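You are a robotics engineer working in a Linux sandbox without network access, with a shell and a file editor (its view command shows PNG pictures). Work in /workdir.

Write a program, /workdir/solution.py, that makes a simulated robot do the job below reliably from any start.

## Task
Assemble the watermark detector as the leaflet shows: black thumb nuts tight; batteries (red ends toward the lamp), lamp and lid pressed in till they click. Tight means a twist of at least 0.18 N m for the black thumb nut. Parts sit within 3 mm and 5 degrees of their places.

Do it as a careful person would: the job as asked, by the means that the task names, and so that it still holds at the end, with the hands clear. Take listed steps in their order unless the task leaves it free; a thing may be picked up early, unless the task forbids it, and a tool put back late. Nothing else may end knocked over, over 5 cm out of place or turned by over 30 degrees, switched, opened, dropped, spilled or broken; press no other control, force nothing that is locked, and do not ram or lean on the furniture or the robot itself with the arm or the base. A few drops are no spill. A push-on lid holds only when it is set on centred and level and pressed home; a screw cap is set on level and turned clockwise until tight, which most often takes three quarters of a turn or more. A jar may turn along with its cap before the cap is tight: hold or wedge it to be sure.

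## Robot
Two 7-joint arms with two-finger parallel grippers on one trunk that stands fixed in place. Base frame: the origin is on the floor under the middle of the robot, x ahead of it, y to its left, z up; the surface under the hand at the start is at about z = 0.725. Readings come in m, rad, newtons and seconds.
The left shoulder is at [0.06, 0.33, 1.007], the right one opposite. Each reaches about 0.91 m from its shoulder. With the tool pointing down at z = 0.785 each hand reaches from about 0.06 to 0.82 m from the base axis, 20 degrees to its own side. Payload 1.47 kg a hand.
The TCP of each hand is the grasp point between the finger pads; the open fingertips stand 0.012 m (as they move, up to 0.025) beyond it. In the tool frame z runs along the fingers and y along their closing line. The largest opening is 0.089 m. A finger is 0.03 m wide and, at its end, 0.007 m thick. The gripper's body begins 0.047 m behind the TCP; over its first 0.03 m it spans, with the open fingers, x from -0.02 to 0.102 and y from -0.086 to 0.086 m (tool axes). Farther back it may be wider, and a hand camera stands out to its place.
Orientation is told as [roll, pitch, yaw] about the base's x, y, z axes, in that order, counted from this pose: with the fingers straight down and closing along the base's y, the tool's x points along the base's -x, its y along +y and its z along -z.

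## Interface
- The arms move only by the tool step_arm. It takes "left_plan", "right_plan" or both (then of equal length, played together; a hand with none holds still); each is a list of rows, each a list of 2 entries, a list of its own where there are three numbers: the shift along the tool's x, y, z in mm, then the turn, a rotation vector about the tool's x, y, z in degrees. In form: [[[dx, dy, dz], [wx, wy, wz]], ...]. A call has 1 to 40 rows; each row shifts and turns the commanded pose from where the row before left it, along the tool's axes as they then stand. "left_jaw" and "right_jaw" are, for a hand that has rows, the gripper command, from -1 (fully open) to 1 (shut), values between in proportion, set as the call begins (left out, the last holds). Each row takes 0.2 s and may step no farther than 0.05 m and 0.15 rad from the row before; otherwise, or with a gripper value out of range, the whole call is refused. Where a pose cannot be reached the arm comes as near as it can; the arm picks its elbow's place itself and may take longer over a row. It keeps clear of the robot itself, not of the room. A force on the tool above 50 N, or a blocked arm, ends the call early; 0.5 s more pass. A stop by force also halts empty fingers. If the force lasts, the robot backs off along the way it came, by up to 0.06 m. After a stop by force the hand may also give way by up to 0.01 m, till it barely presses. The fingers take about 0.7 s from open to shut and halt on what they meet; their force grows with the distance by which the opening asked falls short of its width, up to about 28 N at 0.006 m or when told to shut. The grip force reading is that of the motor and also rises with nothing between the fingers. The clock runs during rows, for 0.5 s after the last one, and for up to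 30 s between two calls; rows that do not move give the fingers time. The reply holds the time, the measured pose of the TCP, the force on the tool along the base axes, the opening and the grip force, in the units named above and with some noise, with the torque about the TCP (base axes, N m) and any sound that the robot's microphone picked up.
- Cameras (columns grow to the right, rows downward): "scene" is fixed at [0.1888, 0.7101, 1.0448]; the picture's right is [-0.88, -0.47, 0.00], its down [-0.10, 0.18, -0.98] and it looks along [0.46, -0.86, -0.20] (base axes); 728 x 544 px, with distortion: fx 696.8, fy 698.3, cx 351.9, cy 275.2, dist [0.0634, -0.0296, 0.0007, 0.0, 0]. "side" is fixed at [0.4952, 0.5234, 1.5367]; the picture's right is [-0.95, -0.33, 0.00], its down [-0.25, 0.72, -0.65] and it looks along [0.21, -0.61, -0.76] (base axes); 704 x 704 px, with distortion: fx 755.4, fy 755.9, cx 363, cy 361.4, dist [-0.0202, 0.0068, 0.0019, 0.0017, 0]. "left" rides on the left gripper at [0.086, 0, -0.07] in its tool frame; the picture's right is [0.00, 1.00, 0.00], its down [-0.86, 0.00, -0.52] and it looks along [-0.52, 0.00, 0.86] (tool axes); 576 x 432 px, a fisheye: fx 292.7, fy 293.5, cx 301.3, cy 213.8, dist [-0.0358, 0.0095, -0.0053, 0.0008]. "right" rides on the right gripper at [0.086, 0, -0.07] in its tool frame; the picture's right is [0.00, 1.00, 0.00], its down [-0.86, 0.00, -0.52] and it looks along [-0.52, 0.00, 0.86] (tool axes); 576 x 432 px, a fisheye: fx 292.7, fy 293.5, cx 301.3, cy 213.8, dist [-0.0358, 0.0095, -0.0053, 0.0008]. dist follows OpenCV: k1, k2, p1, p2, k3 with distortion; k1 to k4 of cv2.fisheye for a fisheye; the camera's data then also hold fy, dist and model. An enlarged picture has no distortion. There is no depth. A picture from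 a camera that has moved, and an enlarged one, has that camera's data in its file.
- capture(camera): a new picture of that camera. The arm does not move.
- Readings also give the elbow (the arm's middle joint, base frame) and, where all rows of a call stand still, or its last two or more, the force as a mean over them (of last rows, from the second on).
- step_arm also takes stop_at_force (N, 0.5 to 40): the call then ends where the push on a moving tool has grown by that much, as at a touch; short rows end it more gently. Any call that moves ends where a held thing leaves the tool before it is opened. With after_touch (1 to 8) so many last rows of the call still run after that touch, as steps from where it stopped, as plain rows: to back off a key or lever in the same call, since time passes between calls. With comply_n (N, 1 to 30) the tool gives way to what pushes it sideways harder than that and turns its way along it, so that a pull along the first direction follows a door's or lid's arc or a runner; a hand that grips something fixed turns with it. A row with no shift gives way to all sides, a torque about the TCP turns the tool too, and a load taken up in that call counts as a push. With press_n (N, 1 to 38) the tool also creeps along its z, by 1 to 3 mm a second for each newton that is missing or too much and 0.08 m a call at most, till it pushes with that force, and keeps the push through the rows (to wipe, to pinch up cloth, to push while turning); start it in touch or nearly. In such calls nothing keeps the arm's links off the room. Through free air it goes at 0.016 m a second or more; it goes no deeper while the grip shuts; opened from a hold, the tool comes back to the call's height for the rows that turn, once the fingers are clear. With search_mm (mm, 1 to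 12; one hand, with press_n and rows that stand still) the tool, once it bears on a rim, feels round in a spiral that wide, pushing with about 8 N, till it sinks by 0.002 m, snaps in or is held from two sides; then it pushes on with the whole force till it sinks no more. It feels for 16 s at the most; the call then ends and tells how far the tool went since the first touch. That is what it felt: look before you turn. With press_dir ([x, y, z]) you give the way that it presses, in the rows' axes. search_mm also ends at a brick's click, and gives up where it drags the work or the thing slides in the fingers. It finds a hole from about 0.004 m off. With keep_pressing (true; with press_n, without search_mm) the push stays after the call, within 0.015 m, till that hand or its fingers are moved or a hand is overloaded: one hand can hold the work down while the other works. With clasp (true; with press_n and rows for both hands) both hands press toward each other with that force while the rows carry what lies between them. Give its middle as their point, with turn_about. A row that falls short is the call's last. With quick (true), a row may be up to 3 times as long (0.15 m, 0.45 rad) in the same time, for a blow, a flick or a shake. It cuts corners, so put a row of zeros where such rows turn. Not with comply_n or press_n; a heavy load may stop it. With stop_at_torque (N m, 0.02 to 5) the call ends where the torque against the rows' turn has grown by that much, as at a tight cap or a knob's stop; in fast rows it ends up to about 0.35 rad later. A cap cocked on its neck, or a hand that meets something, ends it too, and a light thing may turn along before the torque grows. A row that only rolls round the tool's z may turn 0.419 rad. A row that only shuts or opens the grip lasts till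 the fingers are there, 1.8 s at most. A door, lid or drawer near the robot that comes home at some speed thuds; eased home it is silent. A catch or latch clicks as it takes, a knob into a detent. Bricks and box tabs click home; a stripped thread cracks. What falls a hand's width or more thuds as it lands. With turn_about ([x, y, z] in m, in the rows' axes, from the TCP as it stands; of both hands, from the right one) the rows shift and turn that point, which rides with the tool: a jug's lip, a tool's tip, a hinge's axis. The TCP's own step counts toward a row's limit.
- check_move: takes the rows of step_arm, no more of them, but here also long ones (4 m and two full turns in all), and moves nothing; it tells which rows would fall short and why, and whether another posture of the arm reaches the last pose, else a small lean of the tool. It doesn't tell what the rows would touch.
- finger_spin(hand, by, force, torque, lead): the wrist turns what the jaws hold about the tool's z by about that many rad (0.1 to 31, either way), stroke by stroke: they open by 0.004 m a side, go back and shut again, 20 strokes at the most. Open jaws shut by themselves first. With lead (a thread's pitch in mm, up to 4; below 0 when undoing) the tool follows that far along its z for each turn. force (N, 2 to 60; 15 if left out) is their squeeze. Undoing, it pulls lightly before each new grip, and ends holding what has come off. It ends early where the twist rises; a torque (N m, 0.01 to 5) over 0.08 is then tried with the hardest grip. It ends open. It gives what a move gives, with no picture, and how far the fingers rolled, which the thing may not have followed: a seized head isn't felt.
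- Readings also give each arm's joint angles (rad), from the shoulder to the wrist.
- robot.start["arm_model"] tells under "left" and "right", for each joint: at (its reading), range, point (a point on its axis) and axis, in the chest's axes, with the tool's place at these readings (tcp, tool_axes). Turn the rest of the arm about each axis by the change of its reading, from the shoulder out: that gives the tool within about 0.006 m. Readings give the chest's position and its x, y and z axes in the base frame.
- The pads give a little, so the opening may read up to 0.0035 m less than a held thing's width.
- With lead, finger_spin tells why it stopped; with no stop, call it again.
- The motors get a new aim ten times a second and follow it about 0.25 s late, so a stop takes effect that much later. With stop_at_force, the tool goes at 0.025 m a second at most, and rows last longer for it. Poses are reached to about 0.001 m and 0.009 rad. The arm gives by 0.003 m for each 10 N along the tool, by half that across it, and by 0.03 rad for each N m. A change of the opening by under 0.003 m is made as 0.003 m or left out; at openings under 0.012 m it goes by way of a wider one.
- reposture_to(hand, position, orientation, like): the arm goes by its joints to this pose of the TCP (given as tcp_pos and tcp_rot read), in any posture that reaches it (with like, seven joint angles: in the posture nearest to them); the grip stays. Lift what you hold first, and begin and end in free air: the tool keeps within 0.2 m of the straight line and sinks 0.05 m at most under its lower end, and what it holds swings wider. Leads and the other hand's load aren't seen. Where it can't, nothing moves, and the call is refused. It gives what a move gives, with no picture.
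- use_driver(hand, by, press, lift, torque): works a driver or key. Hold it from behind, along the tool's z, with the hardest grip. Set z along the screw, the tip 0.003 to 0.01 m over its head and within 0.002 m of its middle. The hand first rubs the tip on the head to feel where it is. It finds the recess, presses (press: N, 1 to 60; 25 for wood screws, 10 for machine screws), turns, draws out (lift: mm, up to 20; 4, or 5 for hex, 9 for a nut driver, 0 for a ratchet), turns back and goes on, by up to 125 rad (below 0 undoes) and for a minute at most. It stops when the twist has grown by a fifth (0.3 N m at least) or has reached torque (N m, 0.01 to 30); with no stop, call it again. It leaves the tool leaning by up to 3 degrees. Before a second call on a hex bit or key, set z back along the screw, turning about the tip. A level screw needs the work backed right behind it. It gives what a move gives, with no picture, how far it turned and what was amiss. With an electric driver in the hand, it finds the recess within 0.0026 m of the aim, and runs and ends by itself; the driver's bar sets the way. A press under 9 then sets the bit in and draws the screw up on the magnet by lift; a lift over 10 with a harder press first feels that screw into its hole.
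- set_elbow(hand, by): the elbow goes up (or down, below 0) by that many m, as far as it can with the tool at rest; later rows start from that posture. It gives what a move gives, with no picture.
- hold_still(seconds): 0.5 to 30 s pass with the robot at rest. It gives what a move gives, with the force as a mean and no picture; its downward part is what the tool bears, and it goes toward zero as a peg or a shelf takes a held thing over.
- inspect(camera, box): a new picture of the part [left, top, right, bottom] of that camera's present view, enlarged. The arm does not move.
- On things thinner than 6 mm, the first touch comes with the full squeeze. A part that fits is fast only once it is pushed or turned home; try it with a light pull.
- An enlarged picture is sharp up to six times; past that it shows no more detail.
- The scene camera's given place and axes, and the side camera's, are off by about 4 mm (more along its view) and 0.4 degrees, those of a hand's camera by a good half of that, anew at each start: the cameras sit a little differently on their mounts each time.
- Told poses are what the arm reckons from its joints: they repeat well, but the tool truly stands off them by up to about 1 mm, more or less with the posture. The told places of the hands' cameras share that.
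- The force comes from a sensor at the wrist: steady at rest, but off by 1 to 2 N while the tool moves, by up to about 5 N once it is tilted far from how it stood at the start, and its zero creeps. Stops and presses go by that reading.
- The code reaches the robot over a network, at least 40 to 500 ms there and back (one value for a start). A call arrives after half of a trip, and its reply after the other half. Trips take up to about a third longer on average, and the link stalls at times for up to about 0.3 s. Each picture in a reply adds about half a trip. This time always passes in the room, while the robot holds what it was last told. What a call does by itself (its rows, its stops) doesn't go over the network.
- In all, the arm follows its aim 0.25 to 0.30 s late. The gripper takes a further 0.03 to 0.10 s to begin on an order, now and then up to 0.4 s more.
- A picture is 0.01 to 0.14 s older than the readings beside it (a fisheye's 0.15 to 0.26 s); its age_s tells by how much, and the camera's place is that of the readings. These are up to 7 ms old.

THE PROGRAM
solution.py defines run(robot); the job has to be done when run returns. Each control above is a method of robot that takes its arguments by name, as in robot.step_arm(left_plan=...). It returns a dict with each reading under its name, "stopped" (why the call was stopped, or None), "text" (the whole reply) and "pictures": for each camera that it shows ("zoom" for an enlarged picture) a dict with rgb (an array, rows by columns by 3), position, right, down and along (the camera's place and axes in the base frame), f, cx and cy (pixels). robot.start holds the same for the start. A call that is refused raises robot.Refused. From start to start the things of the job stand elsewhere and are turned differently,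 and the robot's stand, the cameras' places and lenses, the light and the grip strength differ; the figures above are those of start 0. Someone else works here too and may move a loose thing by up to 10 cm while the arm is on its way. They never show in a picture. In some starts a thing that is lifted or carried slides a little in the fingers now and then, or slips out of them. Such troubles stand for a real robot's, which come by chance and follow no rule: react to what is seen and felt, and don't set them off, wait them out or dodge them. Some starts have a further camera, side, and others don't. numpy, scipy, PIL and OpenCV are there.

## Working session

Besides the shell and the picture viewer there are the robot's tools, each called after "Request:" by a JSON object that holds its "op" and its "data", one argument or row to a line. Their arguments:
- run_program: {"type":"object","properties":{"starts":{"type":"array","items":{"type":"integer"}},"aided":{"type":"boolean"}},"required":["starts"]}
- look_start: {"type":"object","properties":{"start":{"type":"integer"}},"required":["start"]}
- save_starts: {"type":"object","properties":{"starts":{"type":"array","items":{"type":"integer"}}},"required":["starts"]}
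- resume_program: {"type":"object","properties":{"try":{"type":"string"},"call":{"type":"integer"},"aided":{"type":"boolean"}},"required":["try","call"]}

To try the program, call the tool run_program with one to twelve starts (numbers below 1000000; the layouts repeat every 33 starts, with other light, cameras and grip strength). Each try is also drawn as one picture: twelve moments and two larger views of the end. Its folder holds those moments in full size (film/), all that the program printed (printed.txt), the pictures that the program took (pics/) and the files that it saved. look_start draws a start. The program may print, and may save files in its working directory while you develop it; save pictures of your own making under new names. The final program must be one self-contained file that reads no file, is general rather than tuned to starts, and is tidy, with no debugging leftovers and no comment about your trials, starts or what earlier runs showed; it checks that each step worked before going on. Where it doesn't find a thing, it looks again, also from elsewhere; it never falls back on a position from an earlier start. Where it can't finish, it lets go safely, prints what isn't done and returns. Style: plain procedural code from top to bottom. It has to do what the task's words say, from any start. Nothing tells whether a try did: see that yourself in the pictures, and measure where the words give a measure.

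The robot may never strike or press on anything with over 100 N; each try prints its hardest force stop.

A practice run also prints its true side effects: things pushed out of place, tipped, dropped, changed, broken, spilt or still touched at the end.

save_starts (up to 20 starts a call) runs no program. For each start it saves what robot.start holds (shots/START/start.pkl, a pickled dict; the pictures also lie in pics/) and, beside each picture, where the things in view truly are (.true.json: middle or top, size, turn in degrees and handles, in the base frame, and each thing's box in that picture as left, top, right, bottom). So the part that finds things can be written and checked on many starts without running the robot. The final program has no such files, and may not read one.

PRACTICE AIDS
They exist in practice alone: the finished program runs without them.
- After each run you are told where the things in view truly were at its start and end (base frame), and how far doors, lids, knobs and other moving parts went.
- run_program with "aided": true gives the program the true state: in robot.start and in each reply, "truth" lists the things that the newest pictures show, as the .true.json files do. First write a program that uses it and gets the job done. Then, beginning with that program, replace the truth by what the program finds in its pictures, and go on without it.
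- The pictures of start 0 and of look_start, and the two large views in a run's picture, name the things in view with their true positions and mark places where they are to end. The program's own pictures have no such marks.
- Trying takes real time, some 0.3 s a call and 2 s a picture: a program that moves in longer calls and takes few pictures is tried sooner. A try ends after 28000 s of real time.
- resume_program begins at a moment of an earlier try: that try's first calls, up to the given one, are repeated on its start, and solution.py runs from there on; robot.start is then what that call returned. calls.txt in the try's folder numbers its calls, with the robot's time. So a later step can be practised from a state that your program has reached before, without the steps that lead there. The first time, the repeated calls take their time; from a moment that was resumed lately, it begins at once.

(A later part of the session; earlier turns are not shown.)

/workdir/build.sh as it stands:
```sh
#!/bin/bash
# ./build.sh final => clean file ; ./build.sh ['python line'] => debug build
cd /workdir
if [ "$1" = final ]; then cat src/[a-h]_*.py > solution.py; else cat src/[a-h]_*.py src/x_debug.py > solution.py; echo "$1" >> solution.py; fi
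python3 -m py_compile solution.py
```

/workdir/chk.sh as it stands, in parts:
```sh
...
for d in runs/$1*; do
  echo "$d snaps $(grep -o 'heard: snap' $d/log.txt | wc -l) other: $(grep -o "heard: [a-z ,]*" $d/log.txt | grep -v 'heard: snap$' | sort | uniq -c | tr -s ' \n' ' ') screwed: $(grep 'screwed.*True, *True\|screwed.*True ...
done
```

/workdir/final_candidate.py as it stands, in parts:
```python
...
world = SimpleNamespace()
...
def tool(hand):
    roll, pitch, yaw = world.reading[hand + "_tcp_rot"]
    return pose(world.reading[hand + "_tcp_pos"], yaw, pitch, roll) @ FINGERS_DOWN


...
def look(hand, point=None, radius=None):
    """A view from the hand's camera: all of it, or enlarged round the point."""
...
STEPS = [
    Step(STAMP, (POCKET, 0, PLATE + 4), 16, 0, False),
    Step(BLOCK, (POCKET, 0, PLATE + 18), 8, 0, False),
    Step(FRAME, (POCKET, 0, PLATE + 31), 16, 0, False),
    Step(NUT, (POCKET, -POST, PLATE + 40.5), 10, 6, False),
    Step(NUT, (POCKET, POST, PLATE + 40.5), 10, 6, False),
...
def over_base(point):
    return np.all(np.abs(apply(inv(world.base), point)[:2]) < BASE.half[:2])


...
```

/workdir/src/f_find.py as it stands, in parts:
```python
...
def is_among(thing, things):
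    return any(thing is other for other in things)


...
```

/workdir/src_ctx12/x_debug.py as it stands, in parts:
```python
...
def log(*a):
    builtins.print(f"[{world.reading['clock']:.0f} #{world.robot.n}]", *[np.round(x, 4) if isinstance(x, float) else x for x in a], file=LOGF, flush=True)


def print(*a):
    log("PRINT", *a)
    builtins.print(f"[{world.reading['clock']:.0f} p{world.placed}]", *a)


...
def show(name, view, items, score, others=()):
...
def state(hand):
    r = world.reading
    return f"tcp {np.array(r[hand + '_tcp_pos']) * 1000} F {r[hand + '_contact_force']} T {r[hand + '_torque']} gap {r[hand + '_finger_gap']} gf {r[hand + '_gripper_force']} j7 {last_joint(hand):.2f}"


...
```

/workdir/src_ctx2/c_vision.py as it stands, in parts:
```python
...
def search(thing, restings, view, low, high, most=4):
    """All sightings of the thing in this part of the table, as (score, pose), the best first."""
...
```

```bash
cd /workdir && cat mont.py; ls runs/049_start243/pics | tail -5; files=""; for d in runs/049*; do files="$files $(ls $d/pics/*zoom*.png 2>/dev/null | tail -1)"; done; echo $files; python3 mont.py /tmp/m.png 4 0.5 0 $files; python3 -c "
from PIL import Image; print(Image.open('/tmp/m.png').size)"
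```

```text
import sys,cv2,numpy as np
# usage: mont.py out cols scale rot files...
out,cols,sc,rot=sys.argv[1],int(sys.argv[2]),float(sys.argv[3]),int(sys.argv[4])
ims=[cv2.imread(f) for f in sys.argv[5:]]
if rot: ims=[cv2.rotate(i,cv2.ROTATE_180) for i in ims]
ims=[cv2.resize(i,None,fx=sc,fy=sc,interpolation=cv2.INTER_AREA if sc<1 else cv2.INTER_CUBIC) for i in ims]
H=max(i.shape[0] for i in ims);W=max(i.shape[1] for i in ims)
rows=(len(ims)+cols-1)//cols
M=np.zeros((rows*H,cols*W,3),np.uint8)
for k,(i,f) in enumerate(zip(ims,sys.argv[5:])):
    y,x=k//cols*H,k%cols*W; M[y:y+i.shape[0],x:x+i.shape[1]]=i
    cv2.putText(M,f.split('/')[-1][:-4],(x+3,y+12),0,0.45,(0,255,255),1)
cv2.imwrite(out,M)
556_zoom.png
558_zoom.json
558_zoom.png
570_zoom.json
570_zoom.png
runs/049_start233/pics/569_zoom.png runs/049_start234/pics/547_zoom.png runs/049_start235/pics/597_zoom.png runs/049_start236/pics/558_zoom.png runs/049_start237/pics/616_zoom.png runs/049_start238/pics/556_zoom.png runs/049_start239/pics/543_zoom.png runs/049_start240/pics/589_zoom.png runs/049_start241/pics/558_zoom.png runs/049_start242/pics/709_zoom.png runs/049_start243/pics/570_zoom.png runs/049_start244/pics/548_zoom.png
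(1152, 864)
```

View /tmp/m.png

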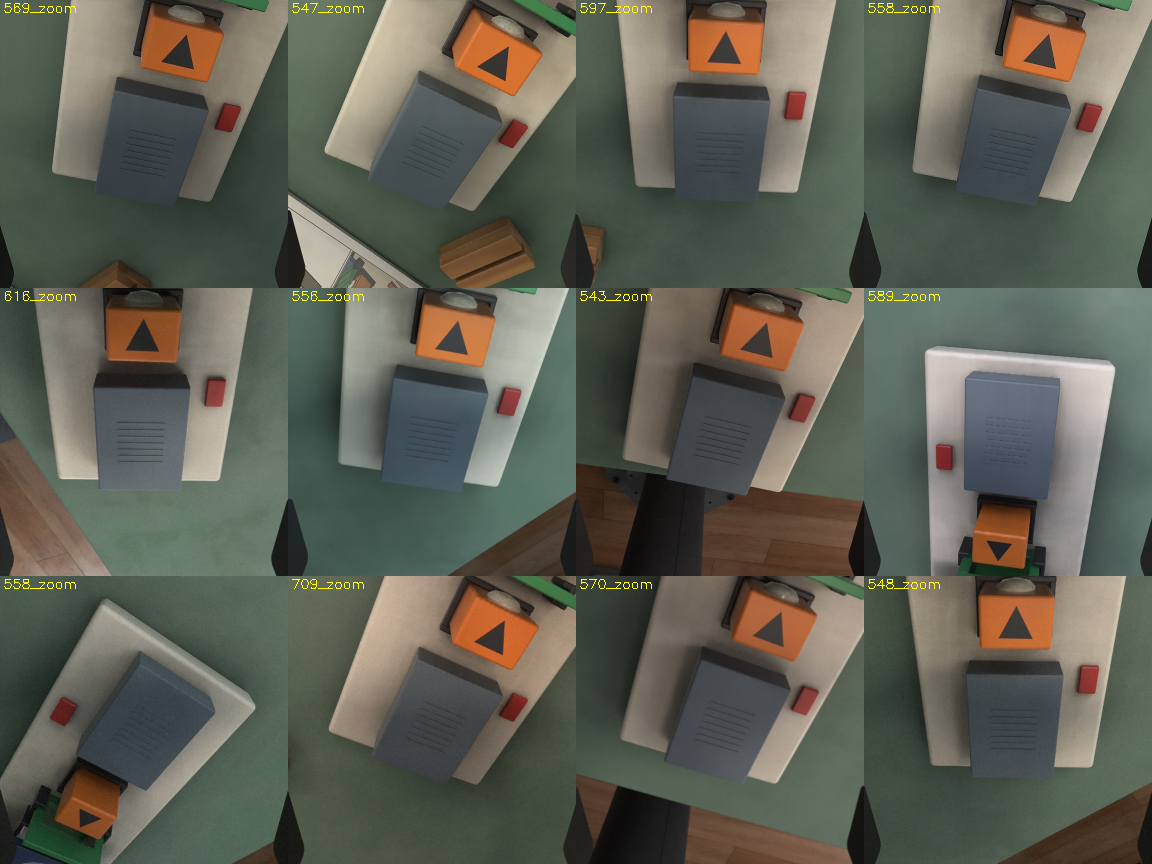

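```bash
cd /workdir && python3 - <<'E'
import glob,json,re
fs=sorted(glob.glob('runs/049_start242/pics/*_zoom.png'),key=lambda f:int(re.search(r'/(\d+)_',f).group(1)))
print(len(fs))
print([int(re.search(r'/(\d+)_',f).group(1)) for f in fs][-70:])
E
grep -n inspect runs/049_start242/calls.txt | tail -62 | awk -F'[: ]' '{printf "%s@%s ", $2,$3}'
```

```text
123
[49, 49, 49, 49, 49, 49, 49, 49, 49, 49, 49, 49, 49, 49, 49, 49, 49, 49, 49, 49, 49, 49, 49, 49, 49, 49, 49, 49, 49, 49, 49, 49, 49, 49, 49, 49, 49, 49, 49, 49, 49, 49, 49, 49, 49, 49, 49, 49, 49, 49, 49, 49, 49, 49, 49, 49, 49, 49, 49, 49, 49, 49, 49, 49, 49, 49, 49, 49, 49, 49]
168@307.8 170@309.8 181@323.9 183@327.6 242@426.5 244@435.7 252@454.8 254@456.8 256@458.9 265@471.2 267@474.7 329@578.6 331@587.5 358@637.5 383@687.4 389@698.0 400@717.0 408@732.5 410@734.9 412@737.0 422@750.2 428@758.9 435@770.4 441@779.2 448@788.9 458@802.1 463@809.8 473@823.1 479@832.0 486@839.9 496@851.2 505@864.2 510@871.9 524@906.0 526@911.8 528@917.4 530@923.3 532@929.7 540@944.4 542@946.7 544@948.8 551@960.6 553@966.6 561@981.5 563@983.6 565@985.8 571@995.2 577@1012.6 583@1025.1 585@1027.2 587@1029.4 598@1045.2 604@1061.5 611@1075.4 613@1077.5 615@1079.6 625@1093.8 631@1116.1 639@1130.2 641@1132.5 643@1134.7 654@1151.0 
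```

```bash
cd /workdir && ls runs/049_start242/pics/*_zoom.png | tail -46 | head -24 | tr '\n' ' ' > /tmp/fl; python3 mont.py /tmp/m.png 6 0.4 1 $(cat /tmp/fl)
```

```text
(no output)
```

View /tmp/m.png

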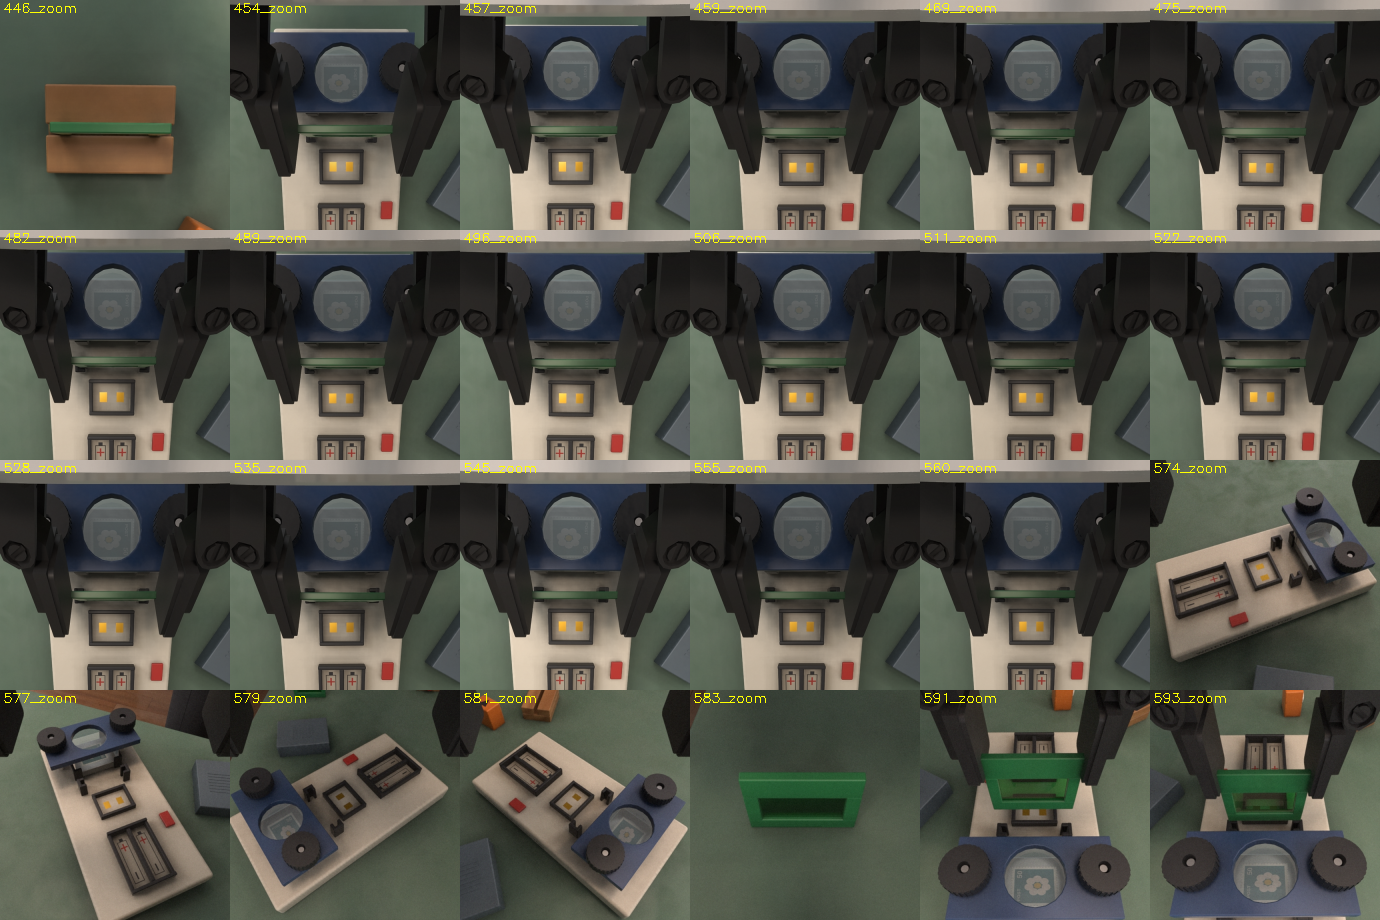

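```bash
cd /workdir && cp solution.py final_049.py && cp -r src src_ctx13 && cat drop2.py && grep -n 'DROP\|dropped\|Trouble' runs/048_start17/log.txt | cut -c1-150 | sed -n 1,45p
```

```text
ATTEMPTS = 9
run_down = tighten = lambda *a: None
real_insert, DROPPED = insert, []


def insert(number, way):
    if DROPPED.count(STEPS[number]) >= TIMES:
        return real_insert(number, way)
    DROPPED.append(STEPS[number])
    rng = np.random.default_rng(int(world.reading["clock"] * 1000))
    hand = way.hand
    path = route(hand, shifted(world.base @ way.seat @ inv(way.held), UP * (STEPS[number].rim + 30) * MM))
    over = [k for k, T in enumerate(path) if T[2, 3] > TRAVEL - 5 * MM and np.all(np.abs(apply(inv(world.base), T[:3, 3])[:2]) < BASE.half[:2] + 10 * MM)]
    k = int(rng.choice(over)) if over else int(0.7 * len(path))
    play(hand, path[:k] or path[:1])
    play(hand, path[k:k + 2], min(way.width + 14 * MM, WIDE_OPEN), settle=2)
    play(hand, [], 0.0, settle=1)
    raise Trouble(f"DROP {way.part.thing.name} {k}/{len(path)}")


real_find, LOST = find, []


class GiveUp(Exception):
    pass


def find(things):
    try:
        real_find(things)
    except Trouble as t:
        LOST.append(world.placed)
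        if LOST.count(world.placed) >= 2:
            print("Trouble:", t)
            LOST.clear()
            raise GiveUp
        raise


def tried(n):
    try:
        return persist(carry_out, n)
    except GiveUp:
        return False


def run(robot):
    try:
        STEPS[:] = [STEPS[k] for k in KEEP[int(robot.start["left_tcp_pos"][0] * 10000) % len(KEEP)]]
        begin(Counting(robot))
        persist(prepare)
        while world.placed < len(STEPS):
            n = world.placed
            if not tried(n):
                print("GIVEN UP", STEPS[n].thing.name)
                checkpoint(f"fail{n}")
                persist(recover)
                if world.placed == n:
                    gone = [p for p in world.loose if p.thing is STEPS[n].thing][:1]
                    world.stands += [(p.thing.solids, p.pose) for p in gone]
                    world.loose = [p for p in world.loose if not any(p is g for g in gone)]
                    STEPS.pop(n)
                    world.seatings = {}
                world.tries = []
        persist(clear_hands)
    except Exception:
        print(traceback.format_exc()[-900:])
43:[113 #53] PRINT Trouble: row 1 steps farther than a row can; nothing moved
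66:[249 #106] PRINT Trouble: DROP clear acrylic block 15/22
88:[352 #150] PRINT Trouble: DROP blue clamp frame 17/21
99:[433 #170] PRINT Trouble: the fingers did not close on the blue clamp frame
104:[461 #182] PRINT Trouble: the fingers did not close on the blue clamp frame
108:[467 #185] PRINT Trouble: the blue clamp frame can't be gripped as it seems to lie
122:[620 #210] PRINT Trouble: the fingers did not close on the blue clamp frame
127:[649 #221] PRINT Trouble: the fingers did not close on the blue clamp frame
135:[717 #241] PRINT Trouble: the base is not where it was
146:[850 #276] PRINT Trouble: the fingers did not close on the blue clamp frame
151:[872 #285] PRINT Trouble: the fingers did not close on the blue clamp frame
203:[1068 #382] PRINT Trouble: the black thumb nut does not get to its place
253:[1238 #477] PRINT Trouble: the black thumb nut does not get to its place
303:[1409 #571] PRINT Trouble: the black thumb nut does not get to its place
353:[1579 #664] PRINT Trouble: the black thumb nut does not get to its place
403:[1750 #757] PRINT Trouble: the black thumb nut does not get to its place
453:[1922 #851] PRINT Trouble: the black thumb nut does not get to its place
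503:[2091 #944] PRINT Trouble: the black thumb nut does not get to its place
553:[2270 #1045] PRINT Trouble: the black thumb nut does not get to its place
603:[2445 #1142] PRINT Trouble: the black thumb nut does not get to its place
611:[2476 #1155] PRINT Trouble: DROP green filter slide 15/26
624:[2542 #1176] PRINT Trouble: the right hand was stopped on its way (stopped in row 12 (right hand): the held thing left the tool; the commanded pos
637:[2619 #1196] PRINT Trouble: the left hand was stopped on its way (stopped in row 27 (left hand): the held thing left the tool; the commanded pose 
666:[2777 #1253] PRINT Trouble: DROP orange lamp plug 25/34
735:[3094 #1418] PRINT Trouble: the left hand was stopped on its way (stopped in row 12 (left hand): the held thing left the tool; the commanded pose 
745:[3143 #1438] PRINT Trouble: DROP battery 14/25
760:[3217 #1463] PRINT Trouble: the battery is not where it was
791:[3364 #1519] PRINT Trouble: DROP battery 14/25
816:[3468 #1565] PRINT Trouble: DROP grey battery lid 23/33
883:[3874 #1732] PRINT Trouble: the grey battery lid does not go into its seat
```

```bash
cd /workdir && sed 's/np.float64//g; s/array//g; s/  */ /g' runs/048_start17/log.txt | cut -c1-210 | sed -n '36,48p;88,104p'; grep -l 'steps farther' runs/04[0-8]*/log.txt runs/03[5-9]*/log.txt
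```

```text
[97 #45] STEP 0 stamp plate
[97 #45] CHECKPOINT 0 call 45
[97 #45] way ('left', (1.04), 'w', 40, 'grip', ([ 0. , 0. , 21.39, 127.29, 127.29, 0. ]), 'part', ([503.06, -92.88, 729. ]), 'goal', None)
[97 #45] calibrated left ['left'] [ 0.8 -0.11 0.3 -0.11 -0.1 -0.07]
[103 #47] sight v022_sight stamp plate [0.96 0.96] at [503.41 -91.29 728.93] 98 base None
[109 #50] closed tcp [503.1 -90.9 750.6] F [0.3, -0.3, 0.2] T [0.04, 0.04, 0.02] gap 0.04 gf 27.3 j7 1.86
[113 #52] play left 22 {} tcp [502.8 -90.5 854. ] F [0.4, -0.3, -0.2] T [0.05, 0.06, 0.01] gap 0.0 gf 22.3 j7 1.92 ['stopped in row 5 (left hand): the held thing left the tool; the commanded pose is now the mea
[113 #53] PRINT Trouble: row 1 steps farther than a row can; nothing moved
[119 #56] STEP 0 stamp plate
[128 #59] wide v023_wide
[152 #67] calibrated right ['left', 'right'] [ 0.37 -0.15 -2.1 -0.11 0.11 0.06]
[162 #71] fathom ['v024_fathom', 'v025_fathom'] stamp plate [510. -98.] score 0.8856 (([508.35, -98.52, 729. ]), 'up', ([0., 0., 1.]), 'heading', 71)
[162 #71] FOUND stamp plate [508.35 -98.52 729. ] 71
[352 #150] PRINT Trouble: DROP blue clamp frame 17/21
[356 #153] STEP 2 blue clamp frame
[366 #155] UNWIND [-2.213, -0.182, 2.611, 2.285, 0.356, 0.173, -0.267]
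[374 #158] unwound [0.08, 0.124, 0.014, 1.778, 0.005, 1.243, -0.278]
[378 #160] wide v041_wide
[378 #160] calibrated left ['left', 'right'] [ 0.8 -0.11 0.3 -0.11 -0.1 -0.07]
[387 #164] fathom ['v042_fathom', 'v043_fathom'] blue clamp frame [645.5 45. ] score 0.8892 (([626.68, 44.81, 755.68]), 'up', ([-0.08, -0.07, 0.99]), 'heading', -75)
[387 #164] FOUND blue clamp frame [626.68 44.81 755.68] -75
[387 #164] way ('left', (9.74), 'w', 48, 'grip', ([ -0. , 5.49, 26.02, -119.28, 119.28, 15.7 ]), 'part', ([626.68, 44.81, 755.68]), 'goal', None)
[387 #164] calibrated left ['left', 'right'] [ 0.8 -0.11 0.3 -0.11 -0.1 -0.07]
[421 #166] sight v044_sight blue clamp frame [0.94 0.95] at [626.89 44.47 755.35] -75 base None
[433 #170] PRINT Trouble: the fingers did not close on the blue clamp frame
[439 #173] STEP 2 blue clamp frame
[439 #173] way ('left', (12.89), 'w', 48, 'grip', ([ -0. , -61.34, 19.19, -90.74, -90.74, -52.39]), 'part', ([626.79, 44.42, 755.53]), 'goal', (([515., -60.]), 0))
[439 #173] calibrated left ['left', 'right'] [ 0.8 -0.11 0.3 -0.11 -0.1 -0.07]
[450 #176] sight v045_sight blue clamp frame [0.98 0.99] at [625.91 44.5 755.27] -75 base None
[461 #182] PRINT Trouble: the fingers did not close on the blue clamp frame
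runs/048_start17/log.txt
```

```bash
cd /workdir && ls runs/048_start17 | grep 'v04[2-9]\|v05[0-6]' | tr '\n' ' '; sed -n 1,222p src/x_debug.py | grep -n 'def \|^[a-z_]* = ' | head -60
```

```text
v042_fathom.jpg v042_fathom.known v042_fathom.pkl v043_fathom.jpg v043_fathom.pkl v044_sight.jpg v044_sight.pkl v045_sight.jpg v045_sight.pkl v046_wide.jpg v046_wide.pkl v047_fathom.jpg v047_fathom.known v047_fathom.pkl v048_fathom.jpg v048_fathom.pkl v049_fathom.jpg v049_fathom.known v049_fathom.pkl v050_fathom.jpg v050_fathom.pkl v051_wide.jpg v051_wide.pkl v052_fathom.jpg v052_fathom.known v052_fathom.pkl v053_fathom.jpg v053_fathom.pkl v054_sight.jpg v054_sight.pkl v055_sight.jpg v055_sight.pkl v056_wide.jpg v056_wide.pkl 8:def log(*a):
12:def print(*a):
17:def six(T):
21:def show(name, view, items, score, others=()):
41:    def __init__(self, robot, n=0):
44:    def __getattr__(self, name):
45:        def call(**kw):
54:def freeze(x):
68:def thaw(x):
80:def checkpoint(name, **extra):
86:def restore(robot, path):
95:def state(hand):
100:def hook(name, before=None, after=None):
103:    def wrapped(*a, **k):
118:def a_look(view, *a):
124:def a_judge(r, thing, *a, **k):
128:def best_fit(name, others=()):
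136:def a_fit(r, thing, *a, **k):
141:def near_assembly():
145:def a_play(r, hand, path, gap=None, settle=0, **o):
151:def b_step(number):
160:def a_way(w, *a):
164:def a_measure(r, number, way):
168:def a_lower(r, hand, *a):
180:def a_fathom(r, thing, views, xy, known, seat):
208:def run(robot):
```

```bash
cd /workdir/runs/048_start17 && python3 ../../mont.py /tmp/m.png 4 0.55 1 v042_fathom.jpg v043_fathom.jpg v044_sight.jpg v045_sight.jpg v047_fathom.jpg v048_fathom.jpg v054_sight.jpg v055_sight.jpg; sed 's/np.float64//g; s/array//g; s/  */ /g' log.txt | cut -c1-200 | sed -n '108,152p' | grep -v calibrated
```

```text
[467 #185] PRINT Trouble: the blue clamp frame can't be gripped as it seems to lie
[472 #188] STEP 2 blue clamp frame
[478 #190] wide v046_wide
[488 #194] fathom ['v047_fathom', 'v048_fathom'] blue clamp frame [675.88 49.48] score 0.2625 (([636.85, 41.66, 756.03]), 'up', ([ 0.07, -0.1 , -0.99]), 'heading', 109)
[527 #198] fathom ['v049_fathom', 'v050_fathom'] blue clamp frame [605.41 112.35] score 0.1305 (([631.54, 51.22, 752.95]), 'up', ([-0.86, 0.15, -0.49]), 'heading', -87)
[560 #200] wide v051_wide
[568 #204] fathom ['v052_fathom', 'v053_fathom'] blue clamp frame [625.88 46.98] score 0.7919 (([635.33, 41.33, 755.04]), 'up', ([-0.08, -0.07, 0.99]), 'heading', -72)
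[568 #204] FOUND blue clamp frame [635.33 41.33 755.04] -72
[568 #204] way ('left', (5.3), 'w', 48, 'grip', ([ -0. , 0.3 , 27.34, -110.41, 110.41, 29.58]), 'part', ([635.33, 41.33, 755.04]), 'goal', None)
[609 #207] sight v054_sight blue clamp frame [0.91 0.92] at [635.58 41.18 754.78] -72 base None
[620 #210] PRINT Trouble: the fingers did not close on the blue clamp frame
[626 #213] STEP 2 blue clamp frame
[626 #213] way ('left', (5.38), 'w', 48, 'grip', ([ -0. , 0.3 , 27.34, -110.41, -110.41, -29.58]), 'part', ([635.47, 41.11, 754.93]), 'goal', None)
[634 #215] sight v055_sight blue clamp frame [0.91 0.92] at [634.87 41.11 755.42] -72 base None
[649 #221] PRINT Trouble: the fingers did not close on the blue clamp frame
[655 #224] STEP 2 blue clamp frame
[655 #224] way ('left', (7.12), 'w', 48, 'grip', ([ 0. , -5.36, 26.81, -100.85, -100.85, -41.77]), 'part', ([634.82, 41.12, 755.16]), 'goal', None)
[655 #224] SHOVE blue clamp frame [634.82 41.12 755.16] ('right', (10.66), ([616.37, 74.08, 781.54]), ([ 80.61, -143.97, 0. ]))
[674 #227] lowered False (0.05, 4, 0.003) tcp [617.8 73.1 782. ] F [-1.1, -0.3, 0.0] T [0.03, -0.17, 0.0] gap 0.0 gf 22.2 j7 0.15 
[691 #233] wide v056_wide
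[717 #241] PRINT Trouble: the base is not where it was
[723 #244] STEP 2 blue clamp frame
[735 #247] wide v057_wide
[735 #248] recognise v058_rec detector base [0.56 0.41 0.56 0.35 0.14] at [700.25 -87.42 724.85] 117 base 0.23
[735 #248] FOUND detector base [700.25 -87.42 725. ] 117
[772 #260] fathom ['v059_fathom', 'v060_fathom'] blue clamp frame [720.79 -93.23] score 0.7019 (([712.38, -89.93, 755.53]), 'up', ([0.08, 0.08, 0.99]), 'heading', 118)
[772 #260] FOUND blue clamp frame [712.38 -89.93 755.53] 118
[772 #260] way ('right', (9.13), 'w', 48, 'grip', ([ 0. , 14.79, 22.52, 119.28, -119.28, 15.7 ]), 'part', ([712.38, -89.93, 755.53]), 'goal', None)
[837 #271] sight v061_sight blue clamp frame [0.98 0.98] at [713.16 -89.04 755.46] 118 base None
[850 #276] PRINT Trouble: the fingers did not close on the blue clamp frame
[857 #279] STEP 2 blue clamp frame
[857 #279] way ('right', (9.98), 'w', 48, 'grip', ([ 0. , -0.3 , 27.34, 110.41, -110.41, 29.58]), 'part', ([713.17, -89.04, 755.49]), 'goal', None)
[860 #281] sight v062_sight blue clamp frame [1. 0.99] at [713.38 -89.47 755.56] 118 base None
[872 #285] PRINT Trouble: the fingers did not close on the blue clamp frame
[872 #285] PRINT GIVEN UP blue clamp frame
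```

View /tmp/m.png

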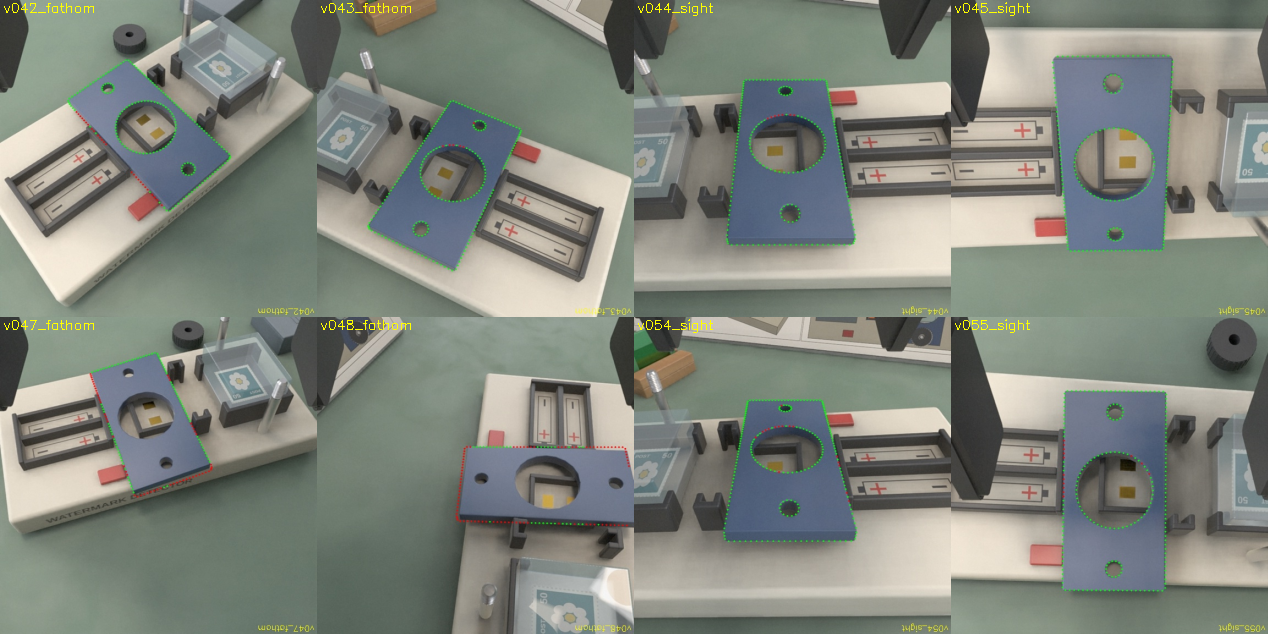

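```bash
cd /workdir && cat res.sh; sed -n 95,222p src/x_debug.py
```

```text
#!/bin/bash
# res.sh CHECKPOINT CALL THING HAND : resume after a drop of THING
./build.sh "RESUME = '$1'
_r = restore
def restore(robot, path):
    _r(robot, path); world.reading = robot.start; world.aim = {h: tool(h) for h in HANDS}; world.robot.n = $2
    part = [p for p in world.loose if p.thing is $3][0]; world.handled.add($3.name); part.pose = tool('$4'); forget(part); world.active = '$4'
$5"
def state(hand):
    r = world.reading
    return f"tcp {np.array(r[hand + '_tcp_pos']) * 1000} F {r[hand + '_contact_force']} T {r[hand + '_torque']} gap {r[hand + '_finger_gap']} gf {r[hand + '_gripper_force']} j7 {last_joint(hand):.2f}"


def hook(name, before=None, after=None):
    f = globals()[name]

    def wrapped(*a, **k):
        if before:
            before(*a, **k)
        try:
            r = f(*a, **k)
        except Trouble:
            if after and name in ("sight", "measure", "seat_height", "fit_base", "calibrate"):
                after("FAILED", *a, **k)
            raise
        if after:
            after(r, *a, **k)
        return r
    globals()[name] = wrapped


def a_look(view, *a):
    LAST["view"], LAST["fits"], LAST["base"] = view, [], None
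    if len(a) == 1:
        log("  wide", show("wide", view, [], 0))


def a_judge(r, thing, *a, **k):
    LAST["fits"].append((thing, r[0], r[1]))


def best_fit(name, others=()):
    if not LAST["fits"]:
        return show(name, LAST["view"], [], 0)
    thing, T, score = max(LAST["fits"], key=lambda f: f[2])
    items = [(thing, T)] + ([(BASE, world.base)] if LAST["base"] is not None and world.base is not None else [])
    return f"{show(name, LAST['view'], items, score, list(others) + [(thing.solids, T)])} {thing.name} {np.array([f[2] for f in LAST['fits']])} at {T[:3, 3] * 1000} {heading(T) / DEG:.0f} base {LAST['base']}"


def a_fit(r, thing, *a, **k):
    if thing is BASE:
        LAST["base"] = round(float(r[1]), 2)


def near_assembly():
    return [] if world.base is None else assembly(world.placed)


def a_play(r, hand, path, gap=None, settle=0, **o):
    notes = [l for l in world.reading["text"].split("\n") if l and "joints allow" not in l and not l.startswith(("left_", "right_", "clock", "chest"))]
    if notes or ("stop_at_torque" in o and twist_felt(hand) > 0.06):
        log("    play", hand, len(path), o, state(hand), [n[:110] for n in notes])


def b_step(number):
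    log("STEP", number, STEPS[number].thing.name)
    if number not in LAST:
        LAST[number] = 1
        checkpoint(str(number))
    if number == STOP_AT:
        raise SystemExit


def a_way(w, *a):
    log("  way", w and (w.hand, round(w.cost, 2), "w", round(w.width * 1000), "grip", six(w.grip), "part", getattr(w, "part", None) and w.part.pose[:3, 3] * 1000, "goal", w.goal if w.goal is None else (w.goal[:2, 3] * 1000, round(heading(w.goal) / DEG))))


def a_measure(r, number, way):
    log("  measure", r or "", best_fit("measure", near_assembly()), "held", six(way.held @ way.grip), "base", world.base is not None and np.r_[world.base[:3, 3] * 1000, heading(world.base) / DEG])


def a_lower(r, hand, *a):
    w = world.held
    log("  lowered", r, a, state(hand), "" if not w or w.goal is not None or world.base is None else six(inv(world.base @ pose(w.seat[:3, 3])) @ tool(hand) @ w.held @ inv(w.seat) @ pose(w.seat[:3, 3])))


hook("look", after=a_look)
hook("judge", after=a_judge)
hook("fit", after=a_fit)
hook("play", after=a_play)
hook("recognise", before=lambda *a: LAST.update(n=len(LAST["fits"])), after=lambda r, *a: LAST["n"] or log("  recognise", best_fit("rec")))


def a_fathom(r, thing, views, xy, known, seat):
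    T, score = r
    names = [show("fathom", v, [] if T is None else [(thing, T)], score, known) for v in views]
    pickle.dump(freeze(dict(thing=thing, xy=xy, known=known, names=names, seat=seat)), open(names[0] + ".known", "wb"))
    log("  fathom", names, thing.name, xy * 1000, "score", score, T is not None and (T[:3, 3] * 1000, "up", T[2, :3], "heading", round(heading(T) / DEG)))


hook("fathom", after=a_fathom)
hook("put_aside", before=lambda way: log("  PUT ASIDE", state(way.hand)))
hook("remember", after=lambda r, thing, T: log("  FOUND", thing.name, T[:3, 3] * 1000, round(heading(T) / DEG)))
hook("sight", after=lambda r, *a: log("  sight", r or "", best_fit("sight", near_assembly())))
hook("carry_out", before=b_step)
hook("choose", after=a_way)
hook("better_place", after=a_way)
hook("shoving", after=lambda w, n, part: log("  SHOVE", part.thing.name, part.pose[:3, 3] * 1000, w and (w.hand, round(w.cost, 2), w.start[:3, 3] * 1000, w.shift * 1000)))
hook("measure", after=a_measure)
hook("lower", after=a_lower)
hook("close_on", after=lambda r, hand, *a: log("  closed", state(hand)))
hook("seat_height", after=lambda r, n: log("  seat_height", r if isinstance(r, str) else r * 1000, best_fit("seat", near_assembly()[:n + 1])))
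hook("unwind", before=lambda hand: log("  UNWIND", world.reading[hand + "_joint angles"]), after=lambda r, hand: log("  unwound", world.reading[hand + "_joint angles"]))
hook("screw", after=lambda r, *a: log("  screwed", a, r))
hook("calibrate", after=lambda r, hand: log("  calibrated", r or "", hand, world.calibrated, six(world.mount[hand])))
hook("slide_base", after=lambda r, way: log("  slid", np.r_[world.base[:3, 3] * 1000, heading(world.base) / DEG], LAST["base"], show("slid", LAST["view"], [(BASE, world.base)], 0)))
hook("fit_base", after=lambda r, view, *a: r and log("  base lost", LAST["base"], show("lost", view, [], 0)))
ATTEMPTS = 7
real_run, real_begin = run, begin


def run(robot):
    global begin, prepare
    t0 = time.time()
    if RESUME:
        begin = lambda r: restore(robot, RESUME)
        first, real_carry = int(RESUME.split("_")[-1][:-3]), carry_out
        prepare = lambda: None
        globals()["carry_out"] = lambda n: n >= first and real_carry(n)
    try:
        real_run(Counting(robot))
    except SystemExit:
        pass
    except Exception:
        print(traceback.format_exc()[-900:])
    log("real seconds", time.time() - t0)
```

```bash
cd /workdir && ./res.sh /workdir/runs/048_start17/cp_2.pk 150 FRAME left "STOP_AT = 3
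ATTEMPTS = 3
_p = play
def play(hand, path, gap=None, settle=0, **o):
    r = _p(hand, path, gap, settle, **o)
    if gap == 0.0 and not path:
        log('   shut', state(hand))
        v = look(hand, tool(hand)[:3, 3], 0.07)
        show('shut', v, [], 0)
    return r
"; grep -n 'RESUME\|def restore' -A3 src/x_debug.py | head -20; ls runs/048_start17/*.pk
```

```text
5:SHOWN, LOGF, RESUME, STOP_AT, TROUBLES, LAST = [0], open("log.txt", "w"), None, None, [], {}
6-
7-
8-def log(*a):
--
86:def restore(robot, path):
87-    d = thaw(pickle.load(open("/workdir/runs/" + path, "rb")))
88-    world.fastened, world.handled, world.dismissed = set(), set(), []
89-    vars(world).update(d["world"])
--
211:    if RESUME:
212:        begin = lambda r: restore(robot, RESUME)
213:        first, real_carry = int(RESUME.split("_")[-1][:-3]), carry_out
214-        prepare = lambda: None
215-        globals()["carry_out"] = lambda n: n >= first and real_carry(n)
216-    try:
runs/048_start17/cp_0.pk
runs/048_start17/cp_1.pk
runs/048_start17/cp_2.pk
runs/048_start17/cp_3.pk
runs/048_start17/cp_4.pk
runs/048_start17/cp_5.pk
runs/048_start17/cp_6.pk
runs/048_start17/cp_fail2.pk
```

Request:
{"op": "resume_program", "data": {
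  "try": "048_start17",
  "call": 150
}}

```text
start 17: the program crashed; ended at 354 s after 0 calls; force stops 0; side effects: none; picture: runs/050_start17/film.png
truly, at the start (base frame, m): detector base middle [0.661, 0.052, 0.758], turned 89.0 degrees; stamp plate middle [0.503, -0.09, 0.729], turned -82.0 degrees; clear acrylic block middle [0.584, -0.235, 0.735], turned -95.0 degrees; blue clamp frame middle [0.696, -0.213, 0.74], turned -105.0 degrees; green filter slide middle [0.733, 0.205, 0.756], turned -106.0 degrees; black thumb nut middle [0.526, 0.078, 0.731], turned -67.0 degrees; black thumb nut middle [0.468, -0.299, 0.731], turned 103.0 degrees; orange lamp plug middle [0.597, 0.222, 0.741], turned -92.0 degrees; battery middle [0.638, 0.296, 0.736], turned -88.0 degrees; battery middle [0.69, 0.298, 0.736], turned -88.0 degrees; grey battery lid middle [0.512, 0.176, 0.734], turned 110.0 degrees; battery rest middle [0.663, 0.297, 0.729], turned -88.0 degrees; orange index tab middle [0.52, -0.405, 0.738], turned -99.0 degrees; purple index tab middle [0.595, -0.405, 0.738], turned -81.0 degrees; frame rest middle [0.696, -0.213, 0.731], turned -105.0 degrees; filter holder middle [0.733, 0.205, 0.735], turned -16.0 degrees
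truly, at the end (base frame, m): detector base middle [0.621, 0.052, 0.758], turned 104.0 degrees; stamp plate middle [0.605, 0.113, 0.751], turned -76.0 degrees; clear acrylic block middle [0.539, -0.054, 0.735], turned 3.0 degrees; blue clamp frame middle [0.614, 0.085, 0.766], turned -75.0 degrees; green filter slide middle [0.733, 0.205, 0.756], turned -106.0 degrees; black thumb nut middle [0.526, 0.078, 0.731], turned -67.0 degrees; black thumb nut middle [0.468, -0.299, 0.731], turned 103.0 degrees; orange lamp plug middle [0.597, 0.222, 0.741], turned -92.0 degrees; battery middle [0.638, 0.296, 0.736], turned -88.0 degrees; battery middle [0.69, 0.298, 0.736], turned -88.0 degrees; grey battery lid middle [0.512, 0.176, 0.734], turned 110.0 degrees; filter holder middle [0.733, 0.205, 0.735], turned -16.0 degrees; battery rest middle [0.663, 0.297, 0.729], turned -88.0 degrees; leaflet middle [0.914, 0.121, 0.858], turned -96.0 degrees; frame rest middle [0.696, -0.213, 0.731], turned -105.0 degrees
Traceback (most recent call last):
  File "solution.py", line 2218, in run
    real_run(Counting(robot))
    ~~~~~~~~^^^^^^^^^^^^^^^^^
  File "solution.py", line 1991, in run
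    begin(robot)
    ~~~~~^^^^^^^
  File "solution.py", line 2213, in <lambda>
    begin = lambda r: restore(robot, RESUME)
                      ~~~~~~~^^^^^^^^^^^^^^^
  File "solution.py", line 2227, in restore
    _r(robot, path); world.reading = robot.start; world.aim = {h: tool(h) for h in HANDS}; world.robot.n = 150
    ~~^^^^^^^^^^^^^
  File "solution.py", line 2088, in restore
    d = thaw(pickle.load(open("/workdir/runs/" + path, "rb")))
                         ~~~~^^^^^^^^^^^^^^^^^^^^^^^^^^^^^^^
FileNotFoundError: [Errno 2] No such file or directory: '/workdir/runs//workdir/runs/048_start17/cp_2.pk'

During handling of the above exception, another exception occurred:

Traceback (most recent call last):
  File "solution.py", line 2222, in run
    print(traceback.format_exc()[-900:])
    ~~~~~^^^^^^^^^^^^^^^^^^^^^^^^^^^^^^^
  File "solution.py", line 2014, in print
    log("PRINT", *a)
    ~~~^^^^^^^^^^^^^
  File "solution.py", line 2010, in log
    builtins.print(f"[{world.reading['clock']:.0f} #{world.robot.n}]", *[np.round(x, 4) if isinstance(x, float) else x for x in a], file=LOGF, flush=True)
                       ^^^^^^^^^^^^^
AttributeError: 'types.SimpleNamespace' object has no attribute 'reading'
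```

```bash
cd /workdir && cat > drop3.py <<'E'
_p = play
def play(hand, path, gap=None, settle=0, **o):
    r = _p(hand, path, gap, settle, **o)
    if gap == 0.0 and not path and world.held is None and world.tries and over_base(world.tries[-1]):
        v = look(hand, tool(hand)[:3, 3] + tool(hand)[:3, 2] * 0.02, 0.07)
        log('   shut', show('shut', v, [], 0), state(hand))
    return r
_i = insert
def insert(number, way):
    return (_i if is_among(STEPS[number].thing, ONLY) else real_insert)(number, way)
ATTEMPTS = 30
E
./build.sh "$(cat drop2.py)
$(cat drop3.py)
TIMES, KEEP, ONLY = 7, [[0,1,2]], [FRAME]"
```

```text
(no output)
```

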